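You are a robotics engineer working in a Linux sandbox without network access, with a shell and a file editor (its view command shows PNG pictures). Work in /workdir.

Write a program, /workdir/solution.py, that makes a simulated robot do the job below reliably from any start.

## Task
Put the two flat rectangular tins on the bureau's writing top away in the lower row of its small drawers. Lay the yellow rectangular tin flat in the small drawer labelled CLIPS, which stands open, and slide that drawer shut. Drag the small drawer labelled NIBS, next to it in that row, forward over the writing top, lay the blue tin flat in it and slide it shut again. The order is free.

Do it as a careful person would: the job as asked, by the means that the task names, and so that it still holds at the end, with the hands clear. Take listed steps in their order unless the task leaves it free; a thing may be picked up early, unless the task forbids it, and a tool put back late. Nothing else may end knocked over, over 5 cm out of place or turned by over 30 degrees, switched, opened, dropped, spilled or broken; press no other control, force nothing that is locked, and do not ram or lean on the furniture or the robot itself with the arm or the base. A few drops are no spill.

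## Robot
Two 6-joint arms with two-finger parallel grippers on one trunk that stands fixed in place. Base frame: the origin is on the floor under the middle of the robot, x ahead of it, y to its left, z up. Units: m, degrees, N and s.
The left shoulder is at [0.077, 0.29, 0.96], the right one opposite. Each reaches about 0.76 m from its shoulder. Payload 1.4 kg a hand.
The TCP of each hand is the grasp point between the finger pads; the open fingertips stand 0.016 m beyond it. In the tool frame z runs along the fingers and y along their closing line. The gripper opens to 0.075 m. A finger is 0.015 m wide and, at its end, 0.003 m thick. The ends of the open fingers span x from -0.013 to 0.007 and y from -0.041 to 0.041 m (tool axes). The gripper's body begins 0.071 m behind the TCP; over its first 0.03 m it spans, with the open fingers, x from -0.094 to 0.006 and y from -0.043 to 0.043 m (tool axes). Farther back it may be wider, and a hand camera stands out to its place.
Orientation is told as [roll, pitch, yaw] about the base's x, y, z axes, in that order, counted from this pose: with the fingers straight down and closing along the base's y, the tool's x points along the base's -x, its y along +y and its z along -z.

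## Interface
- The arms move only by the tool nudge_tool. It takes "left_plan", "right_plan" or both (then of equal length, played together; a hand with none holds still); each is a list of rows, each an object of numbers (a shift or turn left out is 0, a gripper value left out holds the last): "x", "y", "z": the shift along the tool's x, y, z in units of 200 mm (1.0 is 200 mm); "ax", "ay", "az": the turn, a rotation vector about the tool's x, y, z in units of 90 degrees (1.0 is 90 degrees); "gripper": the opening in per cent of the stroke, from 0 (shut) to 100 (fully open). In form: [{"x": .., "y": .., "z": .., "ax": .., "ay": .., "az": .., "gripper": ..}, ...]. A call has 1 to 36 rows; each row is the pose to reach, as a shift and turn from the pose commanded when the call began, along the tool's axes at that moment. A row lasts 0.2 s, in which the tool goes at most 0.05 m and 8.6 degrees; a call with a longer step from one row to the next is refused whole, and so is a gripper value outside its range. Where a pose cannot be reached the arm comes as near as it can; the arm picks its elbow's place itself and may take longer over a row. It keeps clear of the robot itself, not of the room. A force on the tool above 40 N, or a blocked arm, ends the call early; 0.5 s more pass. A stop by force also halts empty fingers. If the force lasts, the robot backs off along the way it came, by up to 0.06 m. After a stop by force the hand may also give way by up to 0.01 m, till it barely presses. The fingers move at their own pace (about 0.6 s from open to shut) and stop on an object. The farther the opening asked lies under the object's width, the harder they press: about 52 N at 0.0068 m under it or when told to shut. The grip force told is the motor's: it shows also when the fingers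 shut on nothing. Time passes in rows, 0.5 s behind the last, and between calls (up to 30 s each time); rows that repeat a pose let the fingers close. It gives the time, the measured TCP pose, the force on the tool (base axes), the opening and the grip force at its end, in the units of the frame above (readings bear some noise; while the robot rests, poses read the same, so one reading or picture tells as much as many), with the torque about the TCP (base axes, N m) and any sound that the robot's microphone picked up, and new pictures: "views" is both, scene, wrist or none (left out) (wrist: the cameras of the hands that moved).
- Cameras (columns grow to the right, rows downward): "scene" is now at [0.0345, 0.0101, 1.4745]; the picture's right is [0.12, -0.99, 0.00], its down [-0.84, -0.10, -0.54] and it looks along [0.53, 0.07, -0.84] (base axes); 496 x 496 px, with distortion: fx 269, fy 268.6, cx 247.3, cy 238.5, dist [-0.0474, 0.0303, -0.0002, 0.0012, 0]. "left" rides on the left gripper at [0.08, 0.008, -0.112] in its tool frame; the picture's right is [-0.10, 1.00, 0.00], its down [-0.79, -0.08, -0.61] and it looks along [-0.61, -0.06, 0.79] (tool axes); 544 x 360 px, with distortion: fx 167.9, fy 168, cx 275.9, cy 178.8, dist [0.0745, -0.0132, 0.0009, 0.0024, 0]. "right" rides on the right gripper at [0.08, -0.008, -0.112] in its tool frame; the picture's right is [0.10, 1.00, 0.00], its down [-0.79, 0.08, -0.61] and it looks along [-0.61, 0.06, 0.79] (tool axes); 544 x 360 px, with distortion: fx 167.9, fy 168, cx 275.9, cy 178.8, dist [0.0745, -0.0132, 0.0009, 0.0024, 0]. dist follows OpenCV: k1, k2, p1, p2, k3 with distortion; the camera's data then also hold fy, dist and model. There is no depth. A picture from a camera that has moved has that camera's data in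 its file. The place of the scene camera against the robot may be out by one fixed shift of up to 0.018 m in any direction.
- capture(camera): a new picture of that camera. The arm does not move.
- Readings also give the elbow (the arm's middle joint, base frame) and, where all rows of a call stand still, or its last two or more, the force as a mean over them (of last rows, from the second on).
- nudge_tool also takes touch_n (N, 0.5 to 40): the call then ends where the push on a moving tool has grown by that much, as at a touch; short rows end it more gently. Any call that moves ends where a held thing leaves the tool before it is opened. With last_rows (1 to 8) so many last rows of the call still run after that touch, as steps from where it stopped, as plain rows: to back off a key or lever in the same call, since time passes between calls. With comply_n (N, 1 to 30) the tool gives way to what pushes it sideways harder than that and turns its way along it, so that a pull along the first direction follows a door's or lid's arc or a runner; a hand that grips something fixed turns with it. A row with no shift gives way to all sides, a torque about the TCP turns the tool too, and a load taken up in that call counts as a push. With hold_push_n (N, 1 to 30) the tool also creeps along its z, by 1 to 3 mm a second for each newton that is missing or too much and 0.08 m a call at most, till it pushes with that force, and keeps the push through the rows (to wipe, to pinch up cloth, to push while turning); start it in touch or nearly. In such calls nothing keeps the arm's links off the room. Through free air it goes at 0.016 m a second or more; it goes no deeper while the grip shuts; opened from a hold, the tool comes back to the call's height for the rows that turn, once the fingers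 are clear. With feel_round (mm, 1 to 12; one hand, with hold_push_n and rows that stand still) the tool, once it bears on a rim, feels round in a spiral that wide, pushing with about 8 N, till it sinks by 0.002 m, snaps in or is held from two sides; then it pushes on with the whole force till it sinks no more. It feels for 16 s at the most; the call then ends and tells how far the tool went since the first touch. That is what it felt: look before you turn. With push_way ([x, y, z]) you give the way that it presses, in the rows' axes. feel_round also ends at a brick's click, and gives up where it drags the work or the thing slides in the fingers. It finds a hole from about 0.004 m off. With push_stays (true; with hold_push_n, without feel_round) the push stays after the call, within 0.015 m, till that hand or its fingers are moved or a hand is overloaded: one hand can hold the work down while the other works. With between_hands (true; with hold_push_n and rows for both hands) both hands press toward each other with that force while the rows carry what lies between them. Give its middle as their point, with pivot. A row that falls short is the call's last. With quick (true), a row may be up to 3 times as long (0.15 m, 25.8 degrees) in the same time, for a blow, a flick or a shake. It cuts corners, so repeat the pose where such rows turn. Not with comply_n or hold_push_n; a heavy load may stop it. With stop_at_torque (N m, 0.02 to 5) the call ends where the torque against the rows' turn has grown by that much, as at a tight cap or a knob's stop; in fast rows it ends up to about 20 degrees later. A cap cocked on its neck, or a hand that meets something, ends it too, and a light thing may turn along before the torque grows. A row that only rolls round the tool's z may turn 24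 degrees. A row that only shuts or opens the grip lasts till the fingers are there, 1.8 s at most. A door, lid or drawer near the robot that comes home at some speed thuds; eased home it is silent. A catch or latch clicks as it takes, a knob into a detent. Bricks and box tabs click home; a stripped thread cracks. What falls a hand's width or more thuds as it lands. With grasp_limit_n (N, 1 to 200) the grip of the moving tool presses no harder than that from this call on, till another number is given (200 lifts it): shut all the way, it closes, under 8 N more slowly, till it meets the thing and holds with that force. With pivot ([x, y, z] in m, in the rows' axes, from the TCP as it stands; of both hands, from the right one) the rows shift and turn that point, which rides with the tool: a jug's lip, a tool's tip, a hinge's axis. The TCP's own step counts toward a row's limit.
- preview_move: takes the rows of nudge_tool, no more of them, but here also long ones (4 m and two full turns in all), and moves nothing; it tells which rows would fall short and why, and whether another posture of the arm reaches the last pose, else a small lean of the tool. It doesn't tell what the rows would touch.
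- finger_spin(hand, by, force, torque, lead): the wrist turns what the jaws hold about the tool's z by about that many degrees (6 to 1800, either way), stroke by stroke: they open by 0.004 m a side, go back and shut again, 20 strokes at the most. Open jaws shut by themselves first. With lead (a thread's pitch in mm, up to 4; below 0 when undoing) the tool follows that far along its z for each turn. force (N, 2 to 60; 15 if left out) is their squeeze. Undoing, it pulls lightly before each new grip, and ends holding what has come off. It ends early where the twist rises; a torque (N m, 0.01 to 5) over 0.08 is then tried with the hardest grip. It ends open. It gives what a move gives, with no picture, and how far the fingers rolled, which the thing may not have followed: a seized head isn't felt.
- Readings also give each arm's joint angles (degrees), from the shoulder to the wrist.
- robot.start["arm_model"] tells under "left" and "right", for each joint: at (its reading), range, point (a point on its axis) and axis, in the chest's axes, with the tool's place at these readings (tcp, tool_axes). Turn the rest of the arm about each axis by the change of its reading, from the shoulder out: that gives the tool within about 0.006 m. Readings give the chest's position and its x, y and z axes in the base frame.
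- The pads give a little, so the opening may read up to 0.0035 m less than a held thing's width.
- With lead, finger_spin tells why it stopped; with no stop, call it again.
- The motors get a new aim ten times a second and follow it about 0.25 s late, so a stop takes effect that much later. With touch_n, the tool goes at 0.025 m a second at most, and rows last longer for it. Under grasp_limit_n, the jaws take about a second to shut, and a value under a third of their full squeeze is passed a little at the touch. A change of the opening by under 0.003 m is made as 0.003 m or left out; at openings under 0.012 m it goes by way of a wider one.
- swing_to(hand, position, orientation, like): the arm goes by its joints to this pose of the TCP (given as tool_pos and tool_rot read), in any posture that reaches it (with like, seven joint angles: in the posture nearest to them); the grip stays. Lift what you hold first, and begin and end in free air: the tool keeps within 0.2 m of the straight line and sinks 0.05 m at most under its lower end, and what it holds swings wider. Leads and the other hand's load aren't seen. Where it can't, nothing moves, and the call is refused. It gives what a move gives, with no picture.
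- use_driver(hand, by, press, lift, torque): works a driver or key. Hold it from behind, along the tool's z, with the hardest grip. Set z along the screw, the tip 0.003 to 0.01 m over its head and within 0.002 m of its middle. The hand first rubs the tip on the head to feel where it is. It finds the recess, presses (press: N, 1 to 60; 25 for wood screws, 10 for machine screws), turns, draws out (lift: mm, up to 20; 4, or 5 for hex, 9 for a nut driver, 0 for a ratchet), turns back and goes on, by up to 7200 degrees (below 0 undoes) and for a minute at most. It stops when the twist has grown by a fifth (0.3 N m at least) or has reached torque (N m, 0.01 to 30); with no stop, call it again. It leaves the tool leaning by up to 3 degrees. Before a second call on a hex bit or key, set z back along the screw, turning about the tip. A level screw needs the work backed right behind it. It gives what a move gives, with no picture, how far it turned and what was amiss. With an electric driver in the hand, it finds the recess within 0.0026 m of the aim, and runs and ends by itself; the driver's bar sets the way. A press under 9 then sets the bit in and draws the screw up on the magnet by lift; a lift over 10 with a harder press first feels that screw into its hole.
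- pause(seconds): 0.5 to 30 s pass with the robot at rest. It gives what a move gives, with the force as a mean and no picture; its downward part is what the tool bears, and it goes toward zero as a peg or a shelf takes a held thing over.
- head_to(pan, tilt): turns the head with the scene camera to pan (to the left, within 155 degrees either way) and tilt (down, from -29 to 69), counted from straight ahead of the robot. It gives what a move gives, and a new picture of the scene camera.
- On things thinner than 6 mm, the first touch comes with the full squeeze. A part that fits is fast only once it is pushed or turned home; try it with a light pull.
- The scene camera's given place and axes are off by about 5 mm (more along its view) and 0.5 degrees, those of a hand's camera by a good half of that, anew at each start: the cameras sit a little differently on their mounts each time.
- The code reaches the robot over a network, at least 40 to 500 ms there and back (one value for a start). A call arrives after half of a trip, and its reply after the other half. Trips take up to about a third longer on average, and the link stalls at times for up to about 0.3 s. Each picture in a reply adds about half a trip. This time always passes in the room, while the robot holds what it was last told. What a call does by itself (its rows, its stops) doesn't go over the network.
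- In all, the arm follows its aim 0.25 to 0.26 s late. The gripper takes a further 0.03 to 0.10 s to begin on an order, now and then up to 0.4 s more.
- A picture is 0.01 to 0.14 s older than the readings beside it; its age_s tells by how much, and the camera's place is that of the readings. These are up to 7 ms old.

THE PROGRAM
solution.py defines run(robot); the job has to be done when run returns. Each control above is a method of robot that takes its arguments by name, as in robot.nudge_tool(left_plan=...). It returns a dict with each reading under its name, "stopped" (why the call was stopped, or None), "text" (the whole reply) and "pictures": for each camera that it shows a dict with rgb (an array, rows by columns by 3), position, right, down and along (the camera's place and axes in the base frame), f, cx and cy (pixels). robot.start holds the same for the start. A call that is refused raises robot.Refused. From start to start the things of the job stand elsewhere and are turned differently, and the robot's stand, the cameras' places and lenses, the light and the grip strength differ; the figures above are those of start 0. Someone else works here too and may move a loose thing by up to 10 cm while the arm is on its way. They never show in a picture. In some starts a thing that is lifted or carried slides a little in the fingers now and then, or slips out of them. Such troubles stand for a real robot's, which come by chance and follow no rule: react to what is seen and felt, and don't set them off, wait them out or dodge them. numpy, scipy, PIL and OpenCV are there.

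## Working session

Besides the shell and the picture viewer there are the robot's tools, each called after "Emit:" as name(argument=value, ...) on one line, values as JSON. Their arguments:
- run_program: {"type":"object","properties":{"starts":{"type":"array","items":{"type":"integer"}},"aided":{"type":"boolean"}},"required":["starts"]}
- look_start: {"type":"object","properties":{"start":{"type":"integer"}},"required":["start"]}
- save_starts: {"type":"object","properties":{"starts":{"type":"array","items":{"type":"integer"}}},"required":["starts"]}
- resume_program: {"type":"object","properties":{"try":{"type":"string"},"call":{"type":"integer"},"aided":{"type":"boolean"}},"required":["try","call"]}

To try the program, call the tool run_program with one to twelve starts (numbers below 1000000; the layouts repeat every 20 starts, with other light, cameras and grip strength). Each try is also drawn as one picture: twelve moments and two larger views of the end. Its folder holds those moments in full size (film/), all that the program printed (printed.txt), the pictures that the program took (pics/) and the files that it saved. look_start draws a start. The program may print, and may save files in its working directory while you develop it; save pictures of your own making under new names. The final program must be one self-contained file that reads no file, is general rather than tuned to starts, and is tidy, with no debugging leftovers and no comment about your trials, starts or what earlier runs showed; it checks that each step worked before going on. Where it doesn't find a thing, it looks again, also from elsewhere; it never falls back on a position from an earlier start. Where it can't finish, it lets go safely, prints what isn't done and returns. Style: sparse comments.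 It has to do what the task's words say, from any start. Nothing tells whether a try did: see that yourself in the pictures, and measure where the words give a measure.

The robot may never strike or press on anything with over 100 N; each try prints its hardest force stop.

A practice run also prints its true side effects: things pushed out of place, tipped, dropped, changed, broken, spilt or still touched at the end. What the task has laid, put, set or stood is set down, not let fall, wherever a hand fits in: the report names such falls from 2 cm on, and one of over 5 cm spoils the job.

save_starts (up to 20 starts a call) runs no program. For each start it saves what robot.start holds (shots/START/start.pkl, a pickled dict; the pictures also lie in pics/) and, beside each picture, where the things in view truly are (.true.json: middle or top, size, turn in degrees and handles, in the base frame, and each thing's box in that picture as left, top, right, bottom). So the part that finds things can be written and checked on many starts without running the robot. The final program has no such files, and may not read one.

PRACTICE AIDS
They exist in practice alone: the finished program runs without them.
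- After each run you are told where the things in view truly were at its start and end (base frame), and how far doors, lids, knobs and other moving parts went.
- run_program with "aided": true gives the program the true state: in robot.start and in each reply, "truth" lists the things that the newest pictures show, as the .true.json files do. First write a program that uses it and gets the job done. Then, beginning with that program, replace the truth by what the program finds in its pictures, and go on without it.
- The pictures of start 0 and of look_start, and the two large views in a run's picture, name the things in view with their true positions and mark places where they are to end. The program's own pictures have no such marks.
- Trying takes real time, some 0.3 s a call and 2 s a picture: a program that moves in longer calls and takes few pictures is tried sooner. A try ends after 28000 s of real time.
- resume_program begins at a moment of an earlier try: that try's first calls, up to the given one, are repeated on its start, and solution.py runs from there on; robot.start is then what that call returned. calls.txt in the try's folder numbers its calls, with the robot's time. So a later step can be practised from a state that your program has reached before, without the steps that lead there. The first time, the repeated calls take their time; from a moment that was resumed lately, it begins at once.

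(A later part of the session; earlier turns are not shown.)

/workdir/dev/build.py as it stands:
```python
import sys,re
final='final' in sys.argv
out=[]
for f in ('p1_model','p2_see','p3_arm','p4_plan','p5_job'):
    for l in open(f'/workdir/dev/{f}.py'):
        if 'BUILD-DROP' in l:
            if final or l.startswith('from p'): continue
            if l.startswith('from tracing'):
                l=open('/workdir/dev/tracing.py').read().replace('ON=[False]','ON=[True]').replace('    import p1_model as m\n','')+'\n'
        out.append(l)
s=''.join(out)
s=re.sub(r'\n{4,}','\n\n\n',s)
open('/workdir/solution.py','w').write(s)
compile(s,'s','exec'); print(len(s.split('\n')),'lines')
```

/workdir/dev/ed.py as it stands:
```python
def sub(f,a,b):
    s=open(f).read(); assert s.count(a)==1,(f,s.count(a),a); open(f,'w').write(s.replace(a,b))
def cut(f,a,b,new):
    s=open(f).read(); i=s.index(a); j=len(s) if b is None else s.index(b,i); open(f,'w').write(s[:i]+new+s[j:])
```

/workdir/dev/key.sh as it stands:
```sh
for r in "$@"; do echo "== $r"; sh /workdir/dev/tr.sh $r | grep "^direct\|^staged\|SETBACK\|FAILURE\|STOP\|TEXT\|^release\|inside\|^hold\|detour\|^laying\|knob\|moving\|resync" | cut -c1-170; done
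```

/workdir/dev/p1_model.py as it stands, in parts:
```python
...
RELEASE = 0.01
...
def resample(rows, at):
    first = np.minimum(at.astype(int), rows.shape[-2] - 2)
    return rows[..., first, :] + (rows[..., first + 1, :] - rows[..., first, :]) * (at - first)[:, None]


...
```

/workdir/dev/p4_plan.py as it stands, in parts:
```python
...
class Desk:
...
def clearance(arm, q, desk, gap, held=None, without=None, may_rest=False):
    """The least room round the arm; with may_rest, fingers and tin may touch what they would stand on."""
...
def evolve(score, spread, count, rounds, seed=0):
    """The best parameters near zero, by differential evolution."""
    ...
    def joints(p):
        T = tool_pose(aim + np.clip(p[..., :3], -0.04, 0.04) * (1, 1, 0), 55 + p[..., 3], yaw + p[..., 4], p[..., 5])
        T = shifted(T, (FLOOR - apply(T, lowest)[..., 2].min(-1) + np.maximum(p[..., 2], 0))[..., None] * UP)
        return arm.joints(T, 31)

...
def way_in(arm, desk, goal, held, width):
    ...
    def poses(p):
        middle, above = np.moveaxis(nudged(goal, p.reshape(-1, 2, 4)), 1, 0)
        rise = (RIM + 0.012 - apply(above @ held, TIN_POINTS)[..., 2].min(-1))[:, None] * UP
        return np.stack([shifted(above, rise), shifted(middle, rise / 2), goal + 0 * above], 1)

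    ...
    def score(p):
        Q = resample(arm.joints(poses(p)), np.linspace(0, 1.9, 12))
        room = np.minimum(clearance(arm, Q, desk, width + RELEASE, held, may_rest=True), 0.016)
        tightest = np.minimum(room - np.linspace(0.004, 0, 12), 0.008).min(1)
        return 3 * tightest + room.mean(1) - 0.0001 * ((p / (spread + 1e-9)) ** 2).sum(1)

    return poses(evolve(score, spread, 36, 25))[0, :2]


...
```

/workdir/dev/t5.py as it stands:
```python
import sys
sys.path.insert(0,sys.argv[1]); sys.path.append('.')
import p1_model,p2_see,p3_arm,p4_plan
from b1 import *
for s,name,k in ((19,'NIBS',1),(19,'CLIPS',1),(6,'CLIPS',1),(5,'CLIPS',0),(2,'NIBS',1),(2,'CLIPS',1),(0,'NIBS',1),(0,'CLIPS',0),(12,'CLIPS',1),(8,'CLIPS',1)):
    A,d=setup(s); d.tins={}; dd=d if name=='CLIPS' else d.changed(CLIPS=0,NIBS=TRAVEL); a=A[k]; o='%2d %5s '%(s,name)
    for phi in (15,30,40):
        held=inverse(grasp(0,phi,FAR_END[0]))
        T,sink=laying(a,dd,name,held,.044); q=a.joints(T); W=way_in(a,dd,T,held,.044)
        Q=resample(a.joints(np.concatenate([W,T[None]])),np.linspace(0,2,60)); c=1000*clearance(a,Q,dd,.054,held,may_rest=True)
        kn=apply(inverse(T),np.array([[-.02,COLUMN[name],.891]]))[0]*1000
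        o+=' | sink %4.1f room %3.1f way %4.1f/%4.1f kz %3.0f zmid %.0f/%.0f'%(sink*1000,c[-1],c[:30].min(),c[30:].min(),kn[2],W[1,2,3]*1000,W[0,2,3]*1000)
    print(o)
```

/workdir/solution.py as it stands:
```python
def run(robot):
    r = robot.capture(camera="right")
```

```bash
cd /workdir/dev; cat p1_model.py p3_arm.py
```

```text
"""Puts the yellow tin away in the CLIPS drawer and the blue tin in the NIBS drawer of the bureau.

The bureau's frame has its origin on the floor under the middle of the shut NIBS front,
x into the bureau, y to the left, z up. Lengths are in metres, angles in degrees.
"""
from contextlib import suppress

import cv2
import numpy as np
from scipy.spatial.transform import Rotation

TOP = 0.775
TOP_X, TOP_Y = (-0.285, 0.0), (-0.395, 0.243)
DRAWER_OF = {"yellow": "CLIPS", "blue": "NIBS"}
COLUMN = {"CLIPS": 0.15, "NIBS": 0.0}
TRAVEL = 0.112
FLOOR = 0.794
RIM = 0.8645
KNOB_Z = 0.806
LABEL_HALF = (0.0465, 0.0099)
LABEL_Z = (0.8397, 0.9247)
TIN_HALF = np.array([0.030, 0.022, 0.007])

FULL_GAP = 0.075
FINGERS_DOWN = np.diag([-1.0, 1.0, -1.0])
UPPER_ARM, FOREARM, WRIST, ELBOW_STRAIGHT = 0.264, 0.2522, 0.074, 13.76
WRIST_IN_TOOL = np.array([-0.044, 0.0, -0.1663])
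JOINT_LOW = np.array([-140.0, -80.0, 27.0, -84.0, 10.0, -113.0])
JOINT_HIGH = np.array([140.0, 110.0, 168.0, 84.0, 170.0, 113.0])
SAG = np.array([0, -0.05, -0.15, 0, 0, 0])
PLAY = np.array([0.25, 0.15, 0.15, 0.45, 0.45, 0.35, 0, 0, 0, 0])
UP = np.array([0.0, 0.0, 1.0])
PARKED = np.array([0.0, -45, 140, 25, 90, 0])

FAR_END = (0.013, 0.005)
MOST_SINK = 0.038
HOVER = 0.04
RELEASE = 0.01
KNOB_GAP = 0.042


from tracing import trace  # BUILD-DROP
class Failure(Exception):
    """A step could not be done."""


class Setback(Failure):
    """A step went wrong in a way that a fresh look and another try may mend."""


# ---------------------------------------------------------------- geometry

def turn(axis, angle):
    a = np.radians(np.asarray(angle, float))
    i, j = [(1, 2), (2, 0), (0, 1)][axis]
    R = np.zeros(a.shape + (3, 3))
    R[..., axis, axis] = 1
    R[..., i, i] = R[..., j, j] = np.cos(a)
    R[..., j, i] = np.sin(a)
    R[..., i, j] = -np.sin(a)
    return R


def pose(position, R):
    position = np.asarray(position, float)
    T = np.zeros(np.broadcast_shapes(position.shape[:-1], R.shape[:-2]) + (4, 4))
    T[..., :3, :3], T[..., :3, 3], T[..., 3, 3] = R, position, 1
    return T


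def inverse(T):
    R = np.swapaxes(T[..., :3, :3], -1, -2)
    return pose(-(R @ T[..., :3, 3:])[..., 0], R)


def apply(T, points):
    return points @ np.swapaxes(T[..., :3, :3], -1, -2) + T[..., None, :3, 3]


def shifted(T, shift):
    return pose(T[..., :3, 3] + shift, T[..., :3, :3])


def nudged(T, change):
    """Shifted by the first three numbers and leaned forward by the fourth."""
    return pose(T[..., :3, 3] + change[..., :3], T[..., :3, :3] @ turn(1, -change[..., 3]))


def from_twist(v):
    return pose(v[..., :3], Rotation.from_rotvec(v[..., 3:], degrees=True).as_matrix())


def to_twist(T):
    return np.concatenate([T[..., :3, 3], Rotation.from_matrix(T[..., :3, :3]).as_rotvec(degrees=True)], -1)


def heading(T):
    return np.degrees(np.arctan2(T[..., 1, 0], T[..., 0, 0]))


def tool_pose(position, tilt, yaw, roll=0.0):
    """Fingers leaning from straight down toward the direction yaw."""
    return pose(position, turn(2, yaw) @ turn(1, -np.asarray(tilt)) @ FINGERS_DOWN @ turn(2, roll))


def line(A, B, count):
    s = np.linspace(0, 1, count + 1)[1:, None]
    return A @ from_twist(to_twist(inverse(A) @ B) * s)


def travel(A, B):
    """The size of a move in metres; a turn of 5 degrees counts like 0.02 m."""
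    twist = to_twist(inverse(A) @ B)
    return np.maximum(np.linalg.norm(twist[..., :3], axis=-1), 0.004 * np.linalg.norm(twist[..., 3:], axis=-1))


def resample(rows, at):
    first = np.minimum(at.astype(int), rows.shape[-2] - 2)
    return rows[..., first, :] + (rows[..., first + 1, :] - rows[..., first, :]) * (at - first)[:, None]


def grid(*axes):
    return [a.ravel() for a in np.meshgrid(*axes, indexing="ij")]


# ---------------------------------------------------------------- the arm's model

def shoulder(side):
    return np.array([0.06, 0.3 * side, 0.96])


def links(side, q):
    """The tool's pose, and the middles of the shoulder, elbow, wrist, roll joint and wrist motor."""
    j1, j2, j3, j4, j5, j6 = np.moveaxis(q, -1, 0)
    plane = turn(2, -side * j1)
    start = shoulder(side) + 0.02 * plane[..., 0]
    elbow = start + UPPER_ARM * (plane @ turn(1, j2))[..., 2]
    wrist = elbow + FOREARM * (plane @ turn(1, j2 + j3 - ELBOW_STRAIGHT))[..., 2]
    last = plane @ turn(1, j2 + j3 + j4)
    centre = wrist + WRIST * last[..., 2]
    R = last @ turn(0, side * (90 - j5)) @ turn(2, -side * j6)
    joints = np.stack([start, elbow, wrist, centre, centre - 0.06 * last[..., 0]], -2)
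    return pose(centre - R @ WRIST_IN_TOOL, R), joints


def forward(side, q):
    return links(side, q)[0]


def solve(side, T, least_elbow=ELBOW_STRAIGHT):
    """Joint angles with the elbow up; a pose that is too far away is drawn in toward the shoulder."""
    R = T[..., :3, :3]
    centre = T[..., :3, 3] + R @ WRIST_IN_TOOL - shoulder(side)
    azimuth = np.degrees(np.arctan2(centre[..., 1], centre[..., 0]))
    local = turn(2, -azimuth) @ R
    pitch = np.arctan2(local[..., 0, 2], local[..., 2, 2]) % (2 * np.pi)
    out = np.hypot(centre[..., 0], centre[..., 1]) - 0.02 - WRIST * np.sin(pitch)
    up = centre[..., 2] - WRIST * np.cos(pitch)
    bend = np.arccos(np.clip((out ** 2 + up ** 2 - UPPER_ARM ** 2 - FOREARM ** 2) / (2 * UPPER_ARM * FOREARM), -1, 1))
    bend = np.maximum(bend, np.radians(least_elbow - ELBOW_STRAIGHT))
    j2 = np.degrees(np.arctan2(out, up) - np.arctan2(FOREARM * np.sin(bend), UPPER_ARM + FOREARM * np.cos(bend)))
    j3 = np.degrees(bend) + ELBOW_STRAIGHT
    rest = turn(1, -np.degrees(pitch)) @ local
    j5 = 90 + side * np.degrees(np.arcsin(np.clip(rest[..., 1, 2], -1, 1)))
    j6 = side * np.degrees(np.arctan2(rest[..., 0, 1], rest[..., 0, 0]))
    return np.stack([-side * azimuth, j2, j3, np.degrees(pitch) - j2 - j3, j5, j6], -1)


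def joint_room(q):
    return np.minimum(q - JOINT_LOW, JOINT_HIGH - q).min(-1)


def finger_section(z):
    """The back edge's x and the thickness of a finger at the tool's z; its straight edge is at x = 0.007."""
    back = np.interp(-z, [-0.016, 0.007, 0.027, 0.04, 0.049, 0.055], [-0.006, -0.024, -0.043, -0.058, -0.077, -0.094])
    return back, np.interp(-z, [-0.013, 0.015, 0.045, 0.055], [0.0016, 0.0069, 0.0197, 0.023])


def finger_points(gap):
    z = np.array([0.016, 0.008, 0, -0.008, -0.017, -0.026, -0.034, -0.041, -0.048, -0.055, -0.063, -0.07])
    back, thick = finger_section(z)
    return np.vstack([np.c_[0.007 + (back - 0.007) * across, side * (gap / 2 + thick * outer), z]
                      for side in (1, -1) for across in (0, 0.5, 1) for outer in (0, 1)])


def hand_balls():
    """Middles and radii of balls in the tool's frame that outline the hand's body and its camera."""
    balls = [(x, y, -0.064, 0) for x, y in zip(*grid(np.linspace(0.006, -0.094, 6), np.linspace(-0.043, 0.043, 5)))]
    balls += [(x, y, -0.058, 0) for x, y in zip(*grid([-0.07, -0.082], np.linspace(-0.02, 0.02, 5)))]
    balls += [(x, y, -0.09, 0) for x, y in zip(*grid([0.006, -0.044, -0.094], [-0.043, 0.043]))]
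    balls += [(-0.044, 0, z, 0.03) for z in (-0.115, -0.14, -0.165)] + [(-0.084, 0, -0.1, 0.013)]
    balls += [(x, 0, -0.117, 0.007) for x in np.arange(-0.005, 0.07, 0.013)]
    balls += [(0.085, y, -0.117, 0.017) for y in (-0.008, 0.008)]
    return np.array(balls)[:, :3], np.array(balls)[:, 3]


def arm_balls(joints):
    start, elbow, wrist, centre, motor = np.moveaxis(joints, -2, 0)
    places = [start + (elbow - start) * s for s in (0.35, 0.6, 0.8, 1)]
    places += [elbow + (wrist - elbow) * s for s in (0.25, 0.5, 0.75, 1)]
    places += [centre, motor, motor + (wrist - centre) * 0.45]
    return np.stack(places, -2), np.array([0.04, 0.04, 0.05, 0.055, 0.05, 0.04, 0.04, 0.045, 0.035, 0.042, 0.042])


def tin_points():
    x, y, z = grid(np.linspace(-1, 1, 7), np.linspace(-1, 1, 5), [-1, 1])
    return np.c_[x, y, z][(abs(x) == 1) | (abs(y) == 1)] * TIN_HALF


def box_distance(points, boxes, most=0.12):
    """Signed distance of each point from the nearest box (x0, x1, y0, y1, z0, z1), up to most."""
    x, y, z = (np.array(c, np.float32) for c in np.moveaxis(points, -1, 0))
    boxes = np.array(boxes, np.float32).reshape(-1, 6)
    low, high = np.array([(c.min(initial=9), c.max(initial=-9)) for c in (x, y, z)]).T
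    best = np.full(x.shape, most, np.float32)
    for x0, x1, y0, y1, z0, z1 in boxes[((boxes[:, ::2] < high + most) & (boxes[:, 1::2] > low - most)).all(1)]:
        a, b, c = np.maximum(x0 - x, x - x1), np.maximum(y0 - y, y - y1), np.maximum(z0 - z, z - z1)
        outside = np.sqrt(np.maximum(a, 0) ** 2 + np.maximum(b, 0) ** 2 + np.maximum(c, 0) ** 2)
        np.minimum(best, outside + np.minimum(np.maximum(a, np.maximum(b, c)), 0), out=best)
    return best


ROBOT_BOXES = [(-0.06, 0.16, -0.4, 0.4, 0.86, 0.9), (-0.075, 0.005, -0.04, 0.04, 0.0, 1.6),
               (0.01, 0.11, 0.25, 0.35, 0.9, 0.99), (0.01, 0.11, -0.35, -0.25, 0.9, 0.99)]
# The robot keeps a ball round each hand clear of the plate that its arms stand on.
PLATE_BOX = (-0.06, 0.161, -0.433, 0.433, 0.7, 0.781)
GUARD_MIDDLE, GUARD_RADIUS = np.array([[-0.047, 0, -0.095]]), 0.127
DESK_BOX = (TOP_X[0], 0.2, TOP_Y[0], TOP_Y[1], 0.0, TOP)


def knob_box(y, z, slid=0.0):
    return (-slid - 0.026, -slid, y - 0.011, y + 0.011, z - 0.011, z + 0.011)


def drawer_boxes(name, slid):
    """Front, two sides and knob."""
    y, x = COLUMN[name], -slid
    return [(x, x + 0.018, y - 0.073, y + 0.073, 0.783, RIM),
            (x, x + 0.15, y - 0.07, y - 0.062, 0.785, 0.85), (x, x + 0.15, y + 0.062, y + 0.07, 0.785, 0.85),
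            knob_box(y, KNOB_Z, slid)]


# The upper drawers, the other lower ones, the cupboard with its knobs, and the sideboard beside the bureau.
CABINET_BOXES = [(0, 0.2, -0.38, 0.23, RIM, 0.96), (0, 0.2, -0.38, -0.075, TOP, 0.87),
                 (-0.022, 0.2, -0.395, 0.243, 0.955, 1.8), (-0.054, 0, -0.13, -0.02, 1.04, 1.076),
                 (-0.26, 0.2, 0.35, 1.3, 0.0, 0.82), (0.0, 0.2, 0.35, 1.3, 0.8, 1.25), knob_box(-0.15, KNOB_Z)]
CABINET_BOXES += [knob_box(y, KNOB_Z + 0.085) for y in (0.15, 0, -0.15, -0.3)]
OTHER_THINGS_BOX = (TOP_X[0], 0, TOP_Y[0], -0.16, TOP, 0.81)
HAND_BALLS, TIN_POINTS = hand_balls(), tin_points()
TOP_PROBES = [np.c_[tuple(grid(np.linspace(*x, 6), np.linspace(*y, 6), [TOP + 0.01]))]
              for x, y in (((-0.26, -0.14), (-0.08, 0.22)), ((-0.27, -0.01), (-0.2, 0.23)))]
FRONT_PROBES = np.c_[tuple(grid([-0.03], [-0.4, -0.35, -0.3, -0.25, 0.1, 0.15, 0.2, 0.25], [0.87, 0.91, 0.95]))]
from p2_see import *  # BUILD-DROP


# ---------------------------------------------------------------- the arms

class Arm:
    """Moves one arm by its joints and keeps track of where its hand truly is."""

    def __init__(self, robot, name):
        self.robot, self.name, self.side = robot, name, 1 if name == "left" else -1
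        self.note(robot.start)
        self.command = self.reading
        self.bureau = np.eye(4)
        self.forget()
        self.errors, self.held, self.width = self.steady, None, 0.0
        self.goal, self.failed, self.shunned = self.q, [], []
        self.mount, self.mount_fit = inverse(self.reading) @ View(robot.start["pictures"][name]).T, 0.0
        self.told_mount = self.mount
        self.lens = self.masked(robot.start["pictures"][name])

    def forget(self):
        self.steady, self.located = np.zeros(10), False
        self.doubt = np.diag([1.0, 1.0, 1.2, 3.0, 3.0, 3.5, 0.016, 0.016, 0.0015, 0.8]) ** 2

    def fails_at(self, q):
        """A joint pose at which things go wrong twice is shunned from then on."""
        if any(abs(q - earlier).max() < 6 for earlier in self.failed):
            self.shunned.append(q)
        self.failed.append(q)

    def note(self, reply):
        R = Rotation.from_euler("xyz", reply[self.name + "_tool_rot"], degrees=True).as_matrix()
        self.reading = pose(reply[self.name + "_tool_pos"], R @ FINGERS_DOWN)
        self.q = solve(self.side, self.reading)
        self.gap, self.angles = reply[self.name + "_finger_gap"], list(reply[self.name + "_joint angles"])

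    def calibrate(self, picture):
        if self.mount_fit < 0.92 and self.gap > FULL_GAP - 0.001:
            mount, fit = fit_mount(View(picture), self.told_mount, self.side)
            if fit > self.mount_fit:
                self.mount, self.mount_fit = mount, fit

    def frame(self, errors):
        """The bureau's pose in the base frame; errors holds six joint offsets and four corrections of that pose."""
        return self.bureau @ pose(errors[..., 6:9], turn(2, errors[..., 9]))

    def tool(self, q=None):
        return inverse(self.frame(self.errors)) @ forward(self.side, (self.q if q is None else q) + self.errors[:6])

    def joints(self, T, least_elbow=ELBOW_STRAIGHT):
        return solve(self.side, self.frame(self.errors) @ T, least_elbow) - self.errors[:6]

    def distance(self, point):
        return np.linalg.norm((apply(self.frame(self.errors), np.array([point]))[0] - shoulder(self.side))[:2])

    def friction(self, q):
        """How far the joints stay behind their command when they move."""
        reach = np.linalg.norm(forward(self.side, q)[:2, 3] - shoulder(self.side)[:2])
        return np.array([0.2, 0.05 + 0.9 * reach, 0.35, 0.3, 0.35, 0.3])

    def within_reach(self, T):
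        return forward(self.side, np.clip(solve(self.side, T, 20), JOINT_LOW - (7, 7, 24, 3, 7, 4), JOINT_HIGH + 3))

    def send(self, poses, gap=None, **options):
        """Commands the poses row by row. Returns why the arm did not get through them, or None."""
        for first in range(0, len(poses), 36):
            part = self.within_reach(poses[first:first + 36])
            twists = to_twist(inverse(self.command) @ part) / ((0.2,) * 3 + (90,) * 3)
            rows = [dict(zip(("x", "y", "z", "ax", "ay", "az"), map(float, twist))) for twist in twists]
            if gap is not None:
                rows[0]["gripper"] = float(np.clip(100 * gap / FULL_GAP, 0, 100))
            reply = self.robot.nudge_tool(**{self.name + "_plan": rows}, views="none", **options)
            self.note(reply)
            trace("send", self, reply)  # BUILD-DROP
            if reply["stopped"] or "out of reach" in reply["text"]:
                self.resync()
                return reply["stopped"] or "a pose was out of reach"
            self.command = part[-1]
        return None

    def resync(self):
        """Makes the commanded pose known again after a call has been cut short."""
        self.command = self.within_reach(self.reading)
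        angles = Rotation.from_matrix(self.command[:3, :3] @ FINGERS_DOWN).as_euler("xyz", degrees=True)
        trace("  resync")  # BUILD-DROP
        with suppress(self.robot.Refused):
            self.note(self.robot.swing_to(hand=self.name, position=self.command[:3, 3].tolist(),
                                          orientation=angles.tolist(), like=self.angles))
            trace("  synced", (self.reading - self.command)[:3, 3] * 1000)  # BUILD-DROP

    def follow(self, path, step=0.025, gap=None, keep=False):
        """Goes through joint poses, at step metres a row, slowly at both ends. Returns why it was stopped.

        The command leads each joint by its friction, or with keep by as much as it does now.
        """
        corners, self.goal = np.vstack([self.q, path]), path[-1]
        fine = resample(corners, np.linspace(0, len(corners) - 1, 20 * len(corners)))
        poses = forward(self.side, fine)
        gone = np.maximum(travel(poses[:-1], poses[1:]), 0.004 * abs(np.diff(fine, axis=0)).max(1))
        gone = np.append(0, np.cumsum(gone + 1e-9))
        count = int(np.ceil(gone[-1] / step)) + 3
        pace = np.minimum(np.minimum(np.arange(1, count + 1) / 2, np.arange(count, 0, -1) / 3.5), 1)
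        Q = resample(fine, np.interp(np.cumsum(pace) / pace.sum() * gone[-1], gone, np.arange(len(fine))))
        lead, turned, way, commands = solve(self.side, self.command) - self.q, self.q, np.zeros(6), []
        for q in np.vstack([Q, Q[-1], Q[-1]]):
            moves = abs(q - turned) > 0.06
            way, turned = np.where(moves, np.sign(q - turned), way), np.where(moves, q, turned)
            if not keep:
                lead = lead + np.clip(SAG + way * self.friction(q) - lead, -0.7, 0.7) * abs(way)
            commands.append(q + lead)
        stopped = self.send(forward(self.side, np.array(commands)), gap)
        trace("follow", self, Q[-1], way)  # BUILD-DROP
        return stopped

    def settle(self, goal, within, tries=3):
        for _ in range(tries):
            miss = to_twist(inverse(self.reading) @ forward(self.side, goal))
            if np.linalg.norm(miss * (1, 1, 1, 0.001, 0.001, 0.001)) < within:
                break
            stopped = self.send(line(self.command, self.command @ from_twist(0.85 * miss), 3)[[0, 1, 2, 2]])
            trace("follow", self, goal, np.zeros(6))  # BUILD-DROP
            if stopped:
                return stopped
        return None

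    def press(self, length, force):
        """Creeps into the bureau, or out of it if length is below zero, until the force has grown by so much."""
        steps = np.cumsum(np.linspace(0.0008, 0.0026, 36))
        steps = np.copysign(steps[steps < abs(length)], length)
        self.send(shifted(self.command, steps[:, None] * self.frame(self.errors)[:3, 0]), touch_n=force)
        trace("follow", self, self.q, np.zeros(6))  # BUILD-DROP

    def relax(self):
        """Stops pulling or pushing."""
        self.send(line(self.command, forward(self.side, self.q + SAG), 5))

    def grip(self, gap, force=30):
        return self.send(self.command[None], gap, grasp_limit_n=force)

    def picture(self):
        """A picture from the hand's camera, taken at rest."""
        for _ in range(3):
            reply = self.robot.capture(camera=self.name)
            picture = reply["pictures"][self.name]
            if np.linalg.norm((self.reading @ self.told_mount)[:3, 3] - picture["position"]) < 0.003:
                break
            trace("  still moving")  # BUILD-DROP
            self.note(self.robot.pause(seconds=0.5))
        trace("capture", self, reply)  # BUILD-DROP
        return self.masked(picture)

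    def masked(self, picture):
        self.calibrate(picture)
        view = View(picture)
        blank_out(view, [apply(inverse(self.mount), part) for part in hand_outline(self.gap)], 3)
        return view

    def correct(self, view, edges, screens):
        """Improves the joint offsets and the bureau's pose from the edges of the labels in view.

        The offsets are a steady part plus some play that differs from look to look.
        """
        camera = self.tool() @ self.mount
        edges = edges[:, ~hidden(camera[:3, 3], edges[0], screens)]
        if view.shows(view.pixels(apply(inverse(camera), edges[0]))).sum() < 15:
            return False

        def to_camera(p):
            return inverse(forward(self.side, self.q + p[..., :6]) @ self.mount) @ self.frame(p)

        prior = self.doubt + np.diag(PLAY ** 2)
        root, image = np.linalg.cholesky(prior), view.paper(1.0)

        def score(z):
            T = to_camera(self.steady + z @ root.T)
            contrast, seen = contrast_along(view, image, apply(T, 2 * edges[0] - edges[2]), apply(T, edges[2]))
            return (np.clip(contrast, -30, 30) * seen).sum(1) - 12 * (z ** 2).sum(1)

        def fit(seed):
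            first = self.steady + search(score, np.ones(10), 600 if self.located else 2000, 7, seed) @ root.T
            return fit_edges(view, view.paper(), lambda p: apply(to_camera(p), edges),
                             self.steady, prior, (4, 3, 2, 2), 6, first, 0.001)

        errors, doubt, agree = max(map(fit, range(1 if self.located else 4)), key=lambda result: result[2].sum())
        seen = view.shows(view.pixels(apply(to_camera(errors), edges[0]))).sum()
        trace("correct", self, errors, agree.sum(), seen)  # BUILD-DROP
        if self.held is None and seen > 35 and agree.sum() < 0.22 * seen:
            self.forget()
        if agree.sum() < max(15, 0.5 * seen) or not (self.located or spans_all_labels(edges[0, agree])):
            return False
        gain = self.doubt @ np.linalg.inv(prior)
        self.errors, self.steady = errors, self.steady + gain @ (errors - self.steady)
        self.doubt, self.located = self.doubt - gain @ (prior - doubt) @ gain.T, True
        return True
```

```bash
cd /workdir/dev; python3 build.py; cat b1.py; time python3 t5.py .
```

```text
1620 lines
import pickle,time,geo,sys
from p4_plan import *
np.set_printoptions(suppress=True,linewidth=200,precision=1)
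Ls=geo.layouts()
class R: pass
def setup(s):
    rb=R(); rb.start=pickle.load(open(f'../shots/{s}/start.pkl','rb')); L=Ls[s]
    A=[Arm(rb,h) for h in('left','right')]
    for a in A: a.bureau=pose(L['O'],L['Rb']); a.q=PARKED
    d=Desk(); d.tins={c:pose(L['tins'][c[0]][0],turn(2,L['tins'][c[0]][1]+90)) for c in('yellow','blue')}
    return A,d
def desc(T): 
    z=T[:3,2]; return f'{T[:3,3]*1000} tilt {np.degrees(np.arccos(-z[2])):.0f} yaw {np.degrees(np.arctan2(z[1],z[0])):.0f} slope {np.degrees(np.arcsin(T[2,1])):.0f}'
if __name__=='__main__':
  for s in (0,2,12,15,5,11,1,7,8,19):
    A,d=setup(s); d.tins={}
    for name,dd in(('CLIPS',d),('NIBS',d.changed(CLIPS=0,NIBS=TRAVEL))):
        for a in A:
            t=time.time(); r=[laying(a,dd,name,inverse(grasp(0,phi,FAR_END[0])),.044) for phi in(5,10,15,20,30,40)]; f=np.array([x[1] for x in r])
            if not np.isfinite(f.min()): continue
            T=r[f.argmin()][0]; held=inverse(grasp(0,(5,10,15,20,30,40)[f.argmin()],FAR_END[0])); W=way_in(a,dd,T,held,.044)
            Q=resample(a.joints(np.concatenate([W,T[None]])),np.linspace(0,2,30))
            print(s,name,a.name[0],f*1000,desc(T),'j3 %.0f'%a.joints(T)[2],'in %.1f'%(1000*clearance(a,Q,dd,.054,held,may_rest=True).min()),'%.1fs'%(time.time()-t))
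19  NIBS  | sink 11.5 room 6.1 way  8.2/ 5.4 kz -31 zmid 876/923 | sink  8.2 room 6.9 way  3.9/ 4.6 kz -38 zmid 865/907 | sink  8.6 room 6.9 way  4.7/ 4.2 kz -40 zmid 862/902
19 CLIPS  | sink 18.5 room 4.5 way  6.6/ 3.5 kz -20 zmid 883/929 | sink 22.2 room 4.5 way  0.0/ 0.2 kz -19 zmid 877/917 | sink 24.5 room 4.5 way -0.8/ 1.2 kz -20 zmid 880/922
 6 CLIPS  | sink 11.5 room 6.1 way  9.4/ 4.9 kz -31 zmid 876/923 | sink  8.3 room 6.9 way  3.7/ 0.7 kz -38 zmid 869/915 | sink  8.5 room 6.9 way  4.6/ 4.1 kz -40 zmid 864/907
 5 CLIPS  | sink 12.3 room 5.9 way 12.7/ 2.8 kz -28 zmid 878/925 | sink  8.3 room 7.0 way  4.5/ 4.1 kz -35 zmid 870/916 | sink 19.6 room 4.5 way  3.8/ 1.9 kz -24 zmid 866/901
 2  NIBS  | sink 13.1 room 5.7 way  0.8/-0.9 kz -27 zmid 879/925 | sink  6.1 room 7.0 way  5.8/ 1.9 kz -39 zmid 871/920 | sink  8.3 room 6.9 way  4.4/ 2.2 kz -39 zmid 861/902
 2 CLIPS  | sink 18.7 room 4.6 way  8.4/ 4.6 kz -16 zmid 881/924 | sink 13.6 room 5.6 way  6.6/ 4.4 kz -28 zmid 875/920 | sink 15.8 room 5.1 way  4.5/ 3.4 kz -28 zmid 867/905
 0  NIBS  | sink 23.0 room 4.5 way  7.3/ 4.5 kz  -7 zmid 884/925 | sink 27.8 room 4.5 way  5.8/ 4.5 kz  -6 zmid 882/921 | sink 30.5 room 4.5 way  4.0/ 4.5 kz  -5 zmid 876/907
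 0 CLIPS  | sink 20.7 room 4.5 way  7.6/ 4.5 kz -12 zmid 883/925 | sink 25.0 room 4.5 way  5.6/ 4.5 kz -10 zmid 881/922 | sink 27.6 room 4.5 way  4.1/ 4.5 kz -10 zmid 874/908
12 CLIPS  | sink 29.3 room 4.5 way  6.6/ 4.5 kz   3 zmid 888/926 | sink 32.9 room 4.5 way  5.5/ 3.3 kz   4 zmid 884/919 | sink 35.8 room 4.5 way  4.1/ 3.8 kz   5 zmid 881/912
 8 CLIPS  | sink 20.4 room 4.5 way  5.5/ 3.7 kz -16 zmid 884/929 | sink 24.1 room 4.5 way  2.5/ 3.0 kz -17 zmid 881/923 | sink 26.3 room 4.5 way  2.6/ 3.1 kz -18 zmid 881/922
real	0m16.960s
user	0m16.470s
sys	0m0.239s
```

```bash
cd /workdir/dev; python3 - <<'E'
from ed import *
sub('p4_plan.py','''        Q = resample(arm.joints(poses(p)), np.linspace(0, 1.9, 12))
        room = np.minimum(clearance(arm, Q, desk, width + RELEASE, held, may_rest=True), 0.016)
        tightest = np.minimum(room - np.linspace(0.004, 0, 12), 0.008).min(1)
        return 3 * tightest + room.mean(1) - 0.0001 * ((p / (spread + 1e-9)) ** 2).sum(1)

    return poses(evolve(score, spread, 36, 25))[0, :2]
''','''        Q = resample(arm.joints(poses(p)), np.linspace(0, 1.9, 20))
        room = np.minimum(clearance(arm, Q, desk, width + RELEASE, held, may_rest=True), 0.016)
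        tightest = np.minimum(room - np.linspace(0.003, 0, 20), 0.008).min(1)
        return 3 * tightest + 0.5 * room.mean(1) - 0.0001 * ((p / (spread + 1e-9)) ** 2).sum(1)

    return poses(evolve(score, spread, 48, 40))[0, :2]
''')
E
time python3 t5.py .
```

```text
19  NIBS  | sink 11.5 room 6.1 way  7.0/ 5.4 kz -31 zmid 875/922 | sink  8.2 room 6.9 way  4.9/ 3.5 kz -38 zmid 870/917 | sink  8.6 room 6.9 way  4.7/ 4.0 kz -40 zmid 863/904
19 CLIPS  | sink 18.5 room 4.5 way  5.4/ 4.0 kz -20 zmid 883/929 | sink 22.2 room 4.5 way  5.6/ 3.3 kz -19 zmid 881/924 | sink 24.5 room 4.5 way  0.4/ 0.3 kz -20 zmid 876/914
 6 CLIPS  | sink 11.5 room 6.1 way  8.0/ 4.6 kz -31 zmid 876/922 | sink  8.3 room 6.9 way  5.4/ 3.9 kz -38 zmid 871/919 | sink  8.5 room 6.9 way  4.8/ 3.7 kz -40 zmid 863/904
 5 CLIPS  | sink 12.3 room 5.9 way  5.3/ 3.0 kz -28 zmid 876/920 | sink  8.3 room 7.0 way  6.6/ 5.4 kz -35 zmid 872/920 | sink 19.6 room 4.5 way  3.9/ 2.4 kz -24 zmid 866/900
 2  NIBS  | sink 13.1 room 5.7 way  4.2/ 2.0 kz -27 zmid 876/921 | sink  6.1 room 7.0 way  5.6/ 3.9 kz -39 zmid 869/916 | sink  8.3 room 6.9 way  4.5/ 2.8 kz -39 zmid 861/902
 2 CLIPS  | sink 18.7 room 4.6 way  8.3/ 4.6 kz -16 zmid 880/922 | sink 13.6 room 5.6 way  6.2/ 4.5 kz -28 zmid 875/919 | sink 15.8 room 5.1 way  4.4/ 3.3 kz -28 zmid 868/906
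 0  NIBS  | sink 23.0 room 4.5 way  7.7/ 4.5 kz  -7 zmid 883/923 | sink 27.8 room 4.5 way  6.1/ 4.5 kz  -6 zmid 881/919 | sink 30.5 room 4.5 way  4.4/ 4.5 kz  -5 zmid 875/906
 0 CLIPS  | sink 20.7 room 4.5 way  7.8/ 4.5 kz -12 zmid 882/923 | sink 25.0 room 4.5 way  6.6/ 4.5 kz -10 zmid 879/918 | sink 27.6 room 4.5 way  4.2/ 4.5 kz -10 zmid 874/906
12 CLIPS  | sink 29.3 room 4.5 way  7.1/ 4.5 kz   3 zmid 886/923 | sink 32.9 room 4.5 way  5.3/ 4.5 kz   4 zmid 885/921 | sink 35.8 room 4.5 way  4.8/ 3.8 kz   5 zmid 882/915
 8 CLIPS  | sink 20.4 room 4.5 way  4.6/ 3.7 kz -16 zmid 884/929 | sink 24.1 room 4.5 way  3.5/ 3.2 kz -17 zmid 883/926 | sink 26.3 room 4.5 way  4.1/ 2.9 kz -18 zmid 879/920
real	0m40.470s
user	0m40.171s
sys	0m0.219s
```

```bash
cd /workdir/dev; python3 build.py; cat k2.sh; ls /workdir; ls /workdir/tries 2>/dev/null | tail -5
```

```text
1620 lines
for r in "$@"; do for d in /workdir/runs/$r*; do b=$(basename $d); cat $d/printed.txt; sh /workdir/dev/key.sh $b | grep -v "resync\|^hold\|changed by as much\|thud\|knob 0.02\|inside True" | sed 's/; the commanded.*//; s/stopped in //; s/[()]//g' | cut -c1-110 | uniq | tr '\n' '|'; echo; done; done
dev
m0.png
m1.png
pics
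runs
shots
solution.py
start0
tab.py
v.png
```

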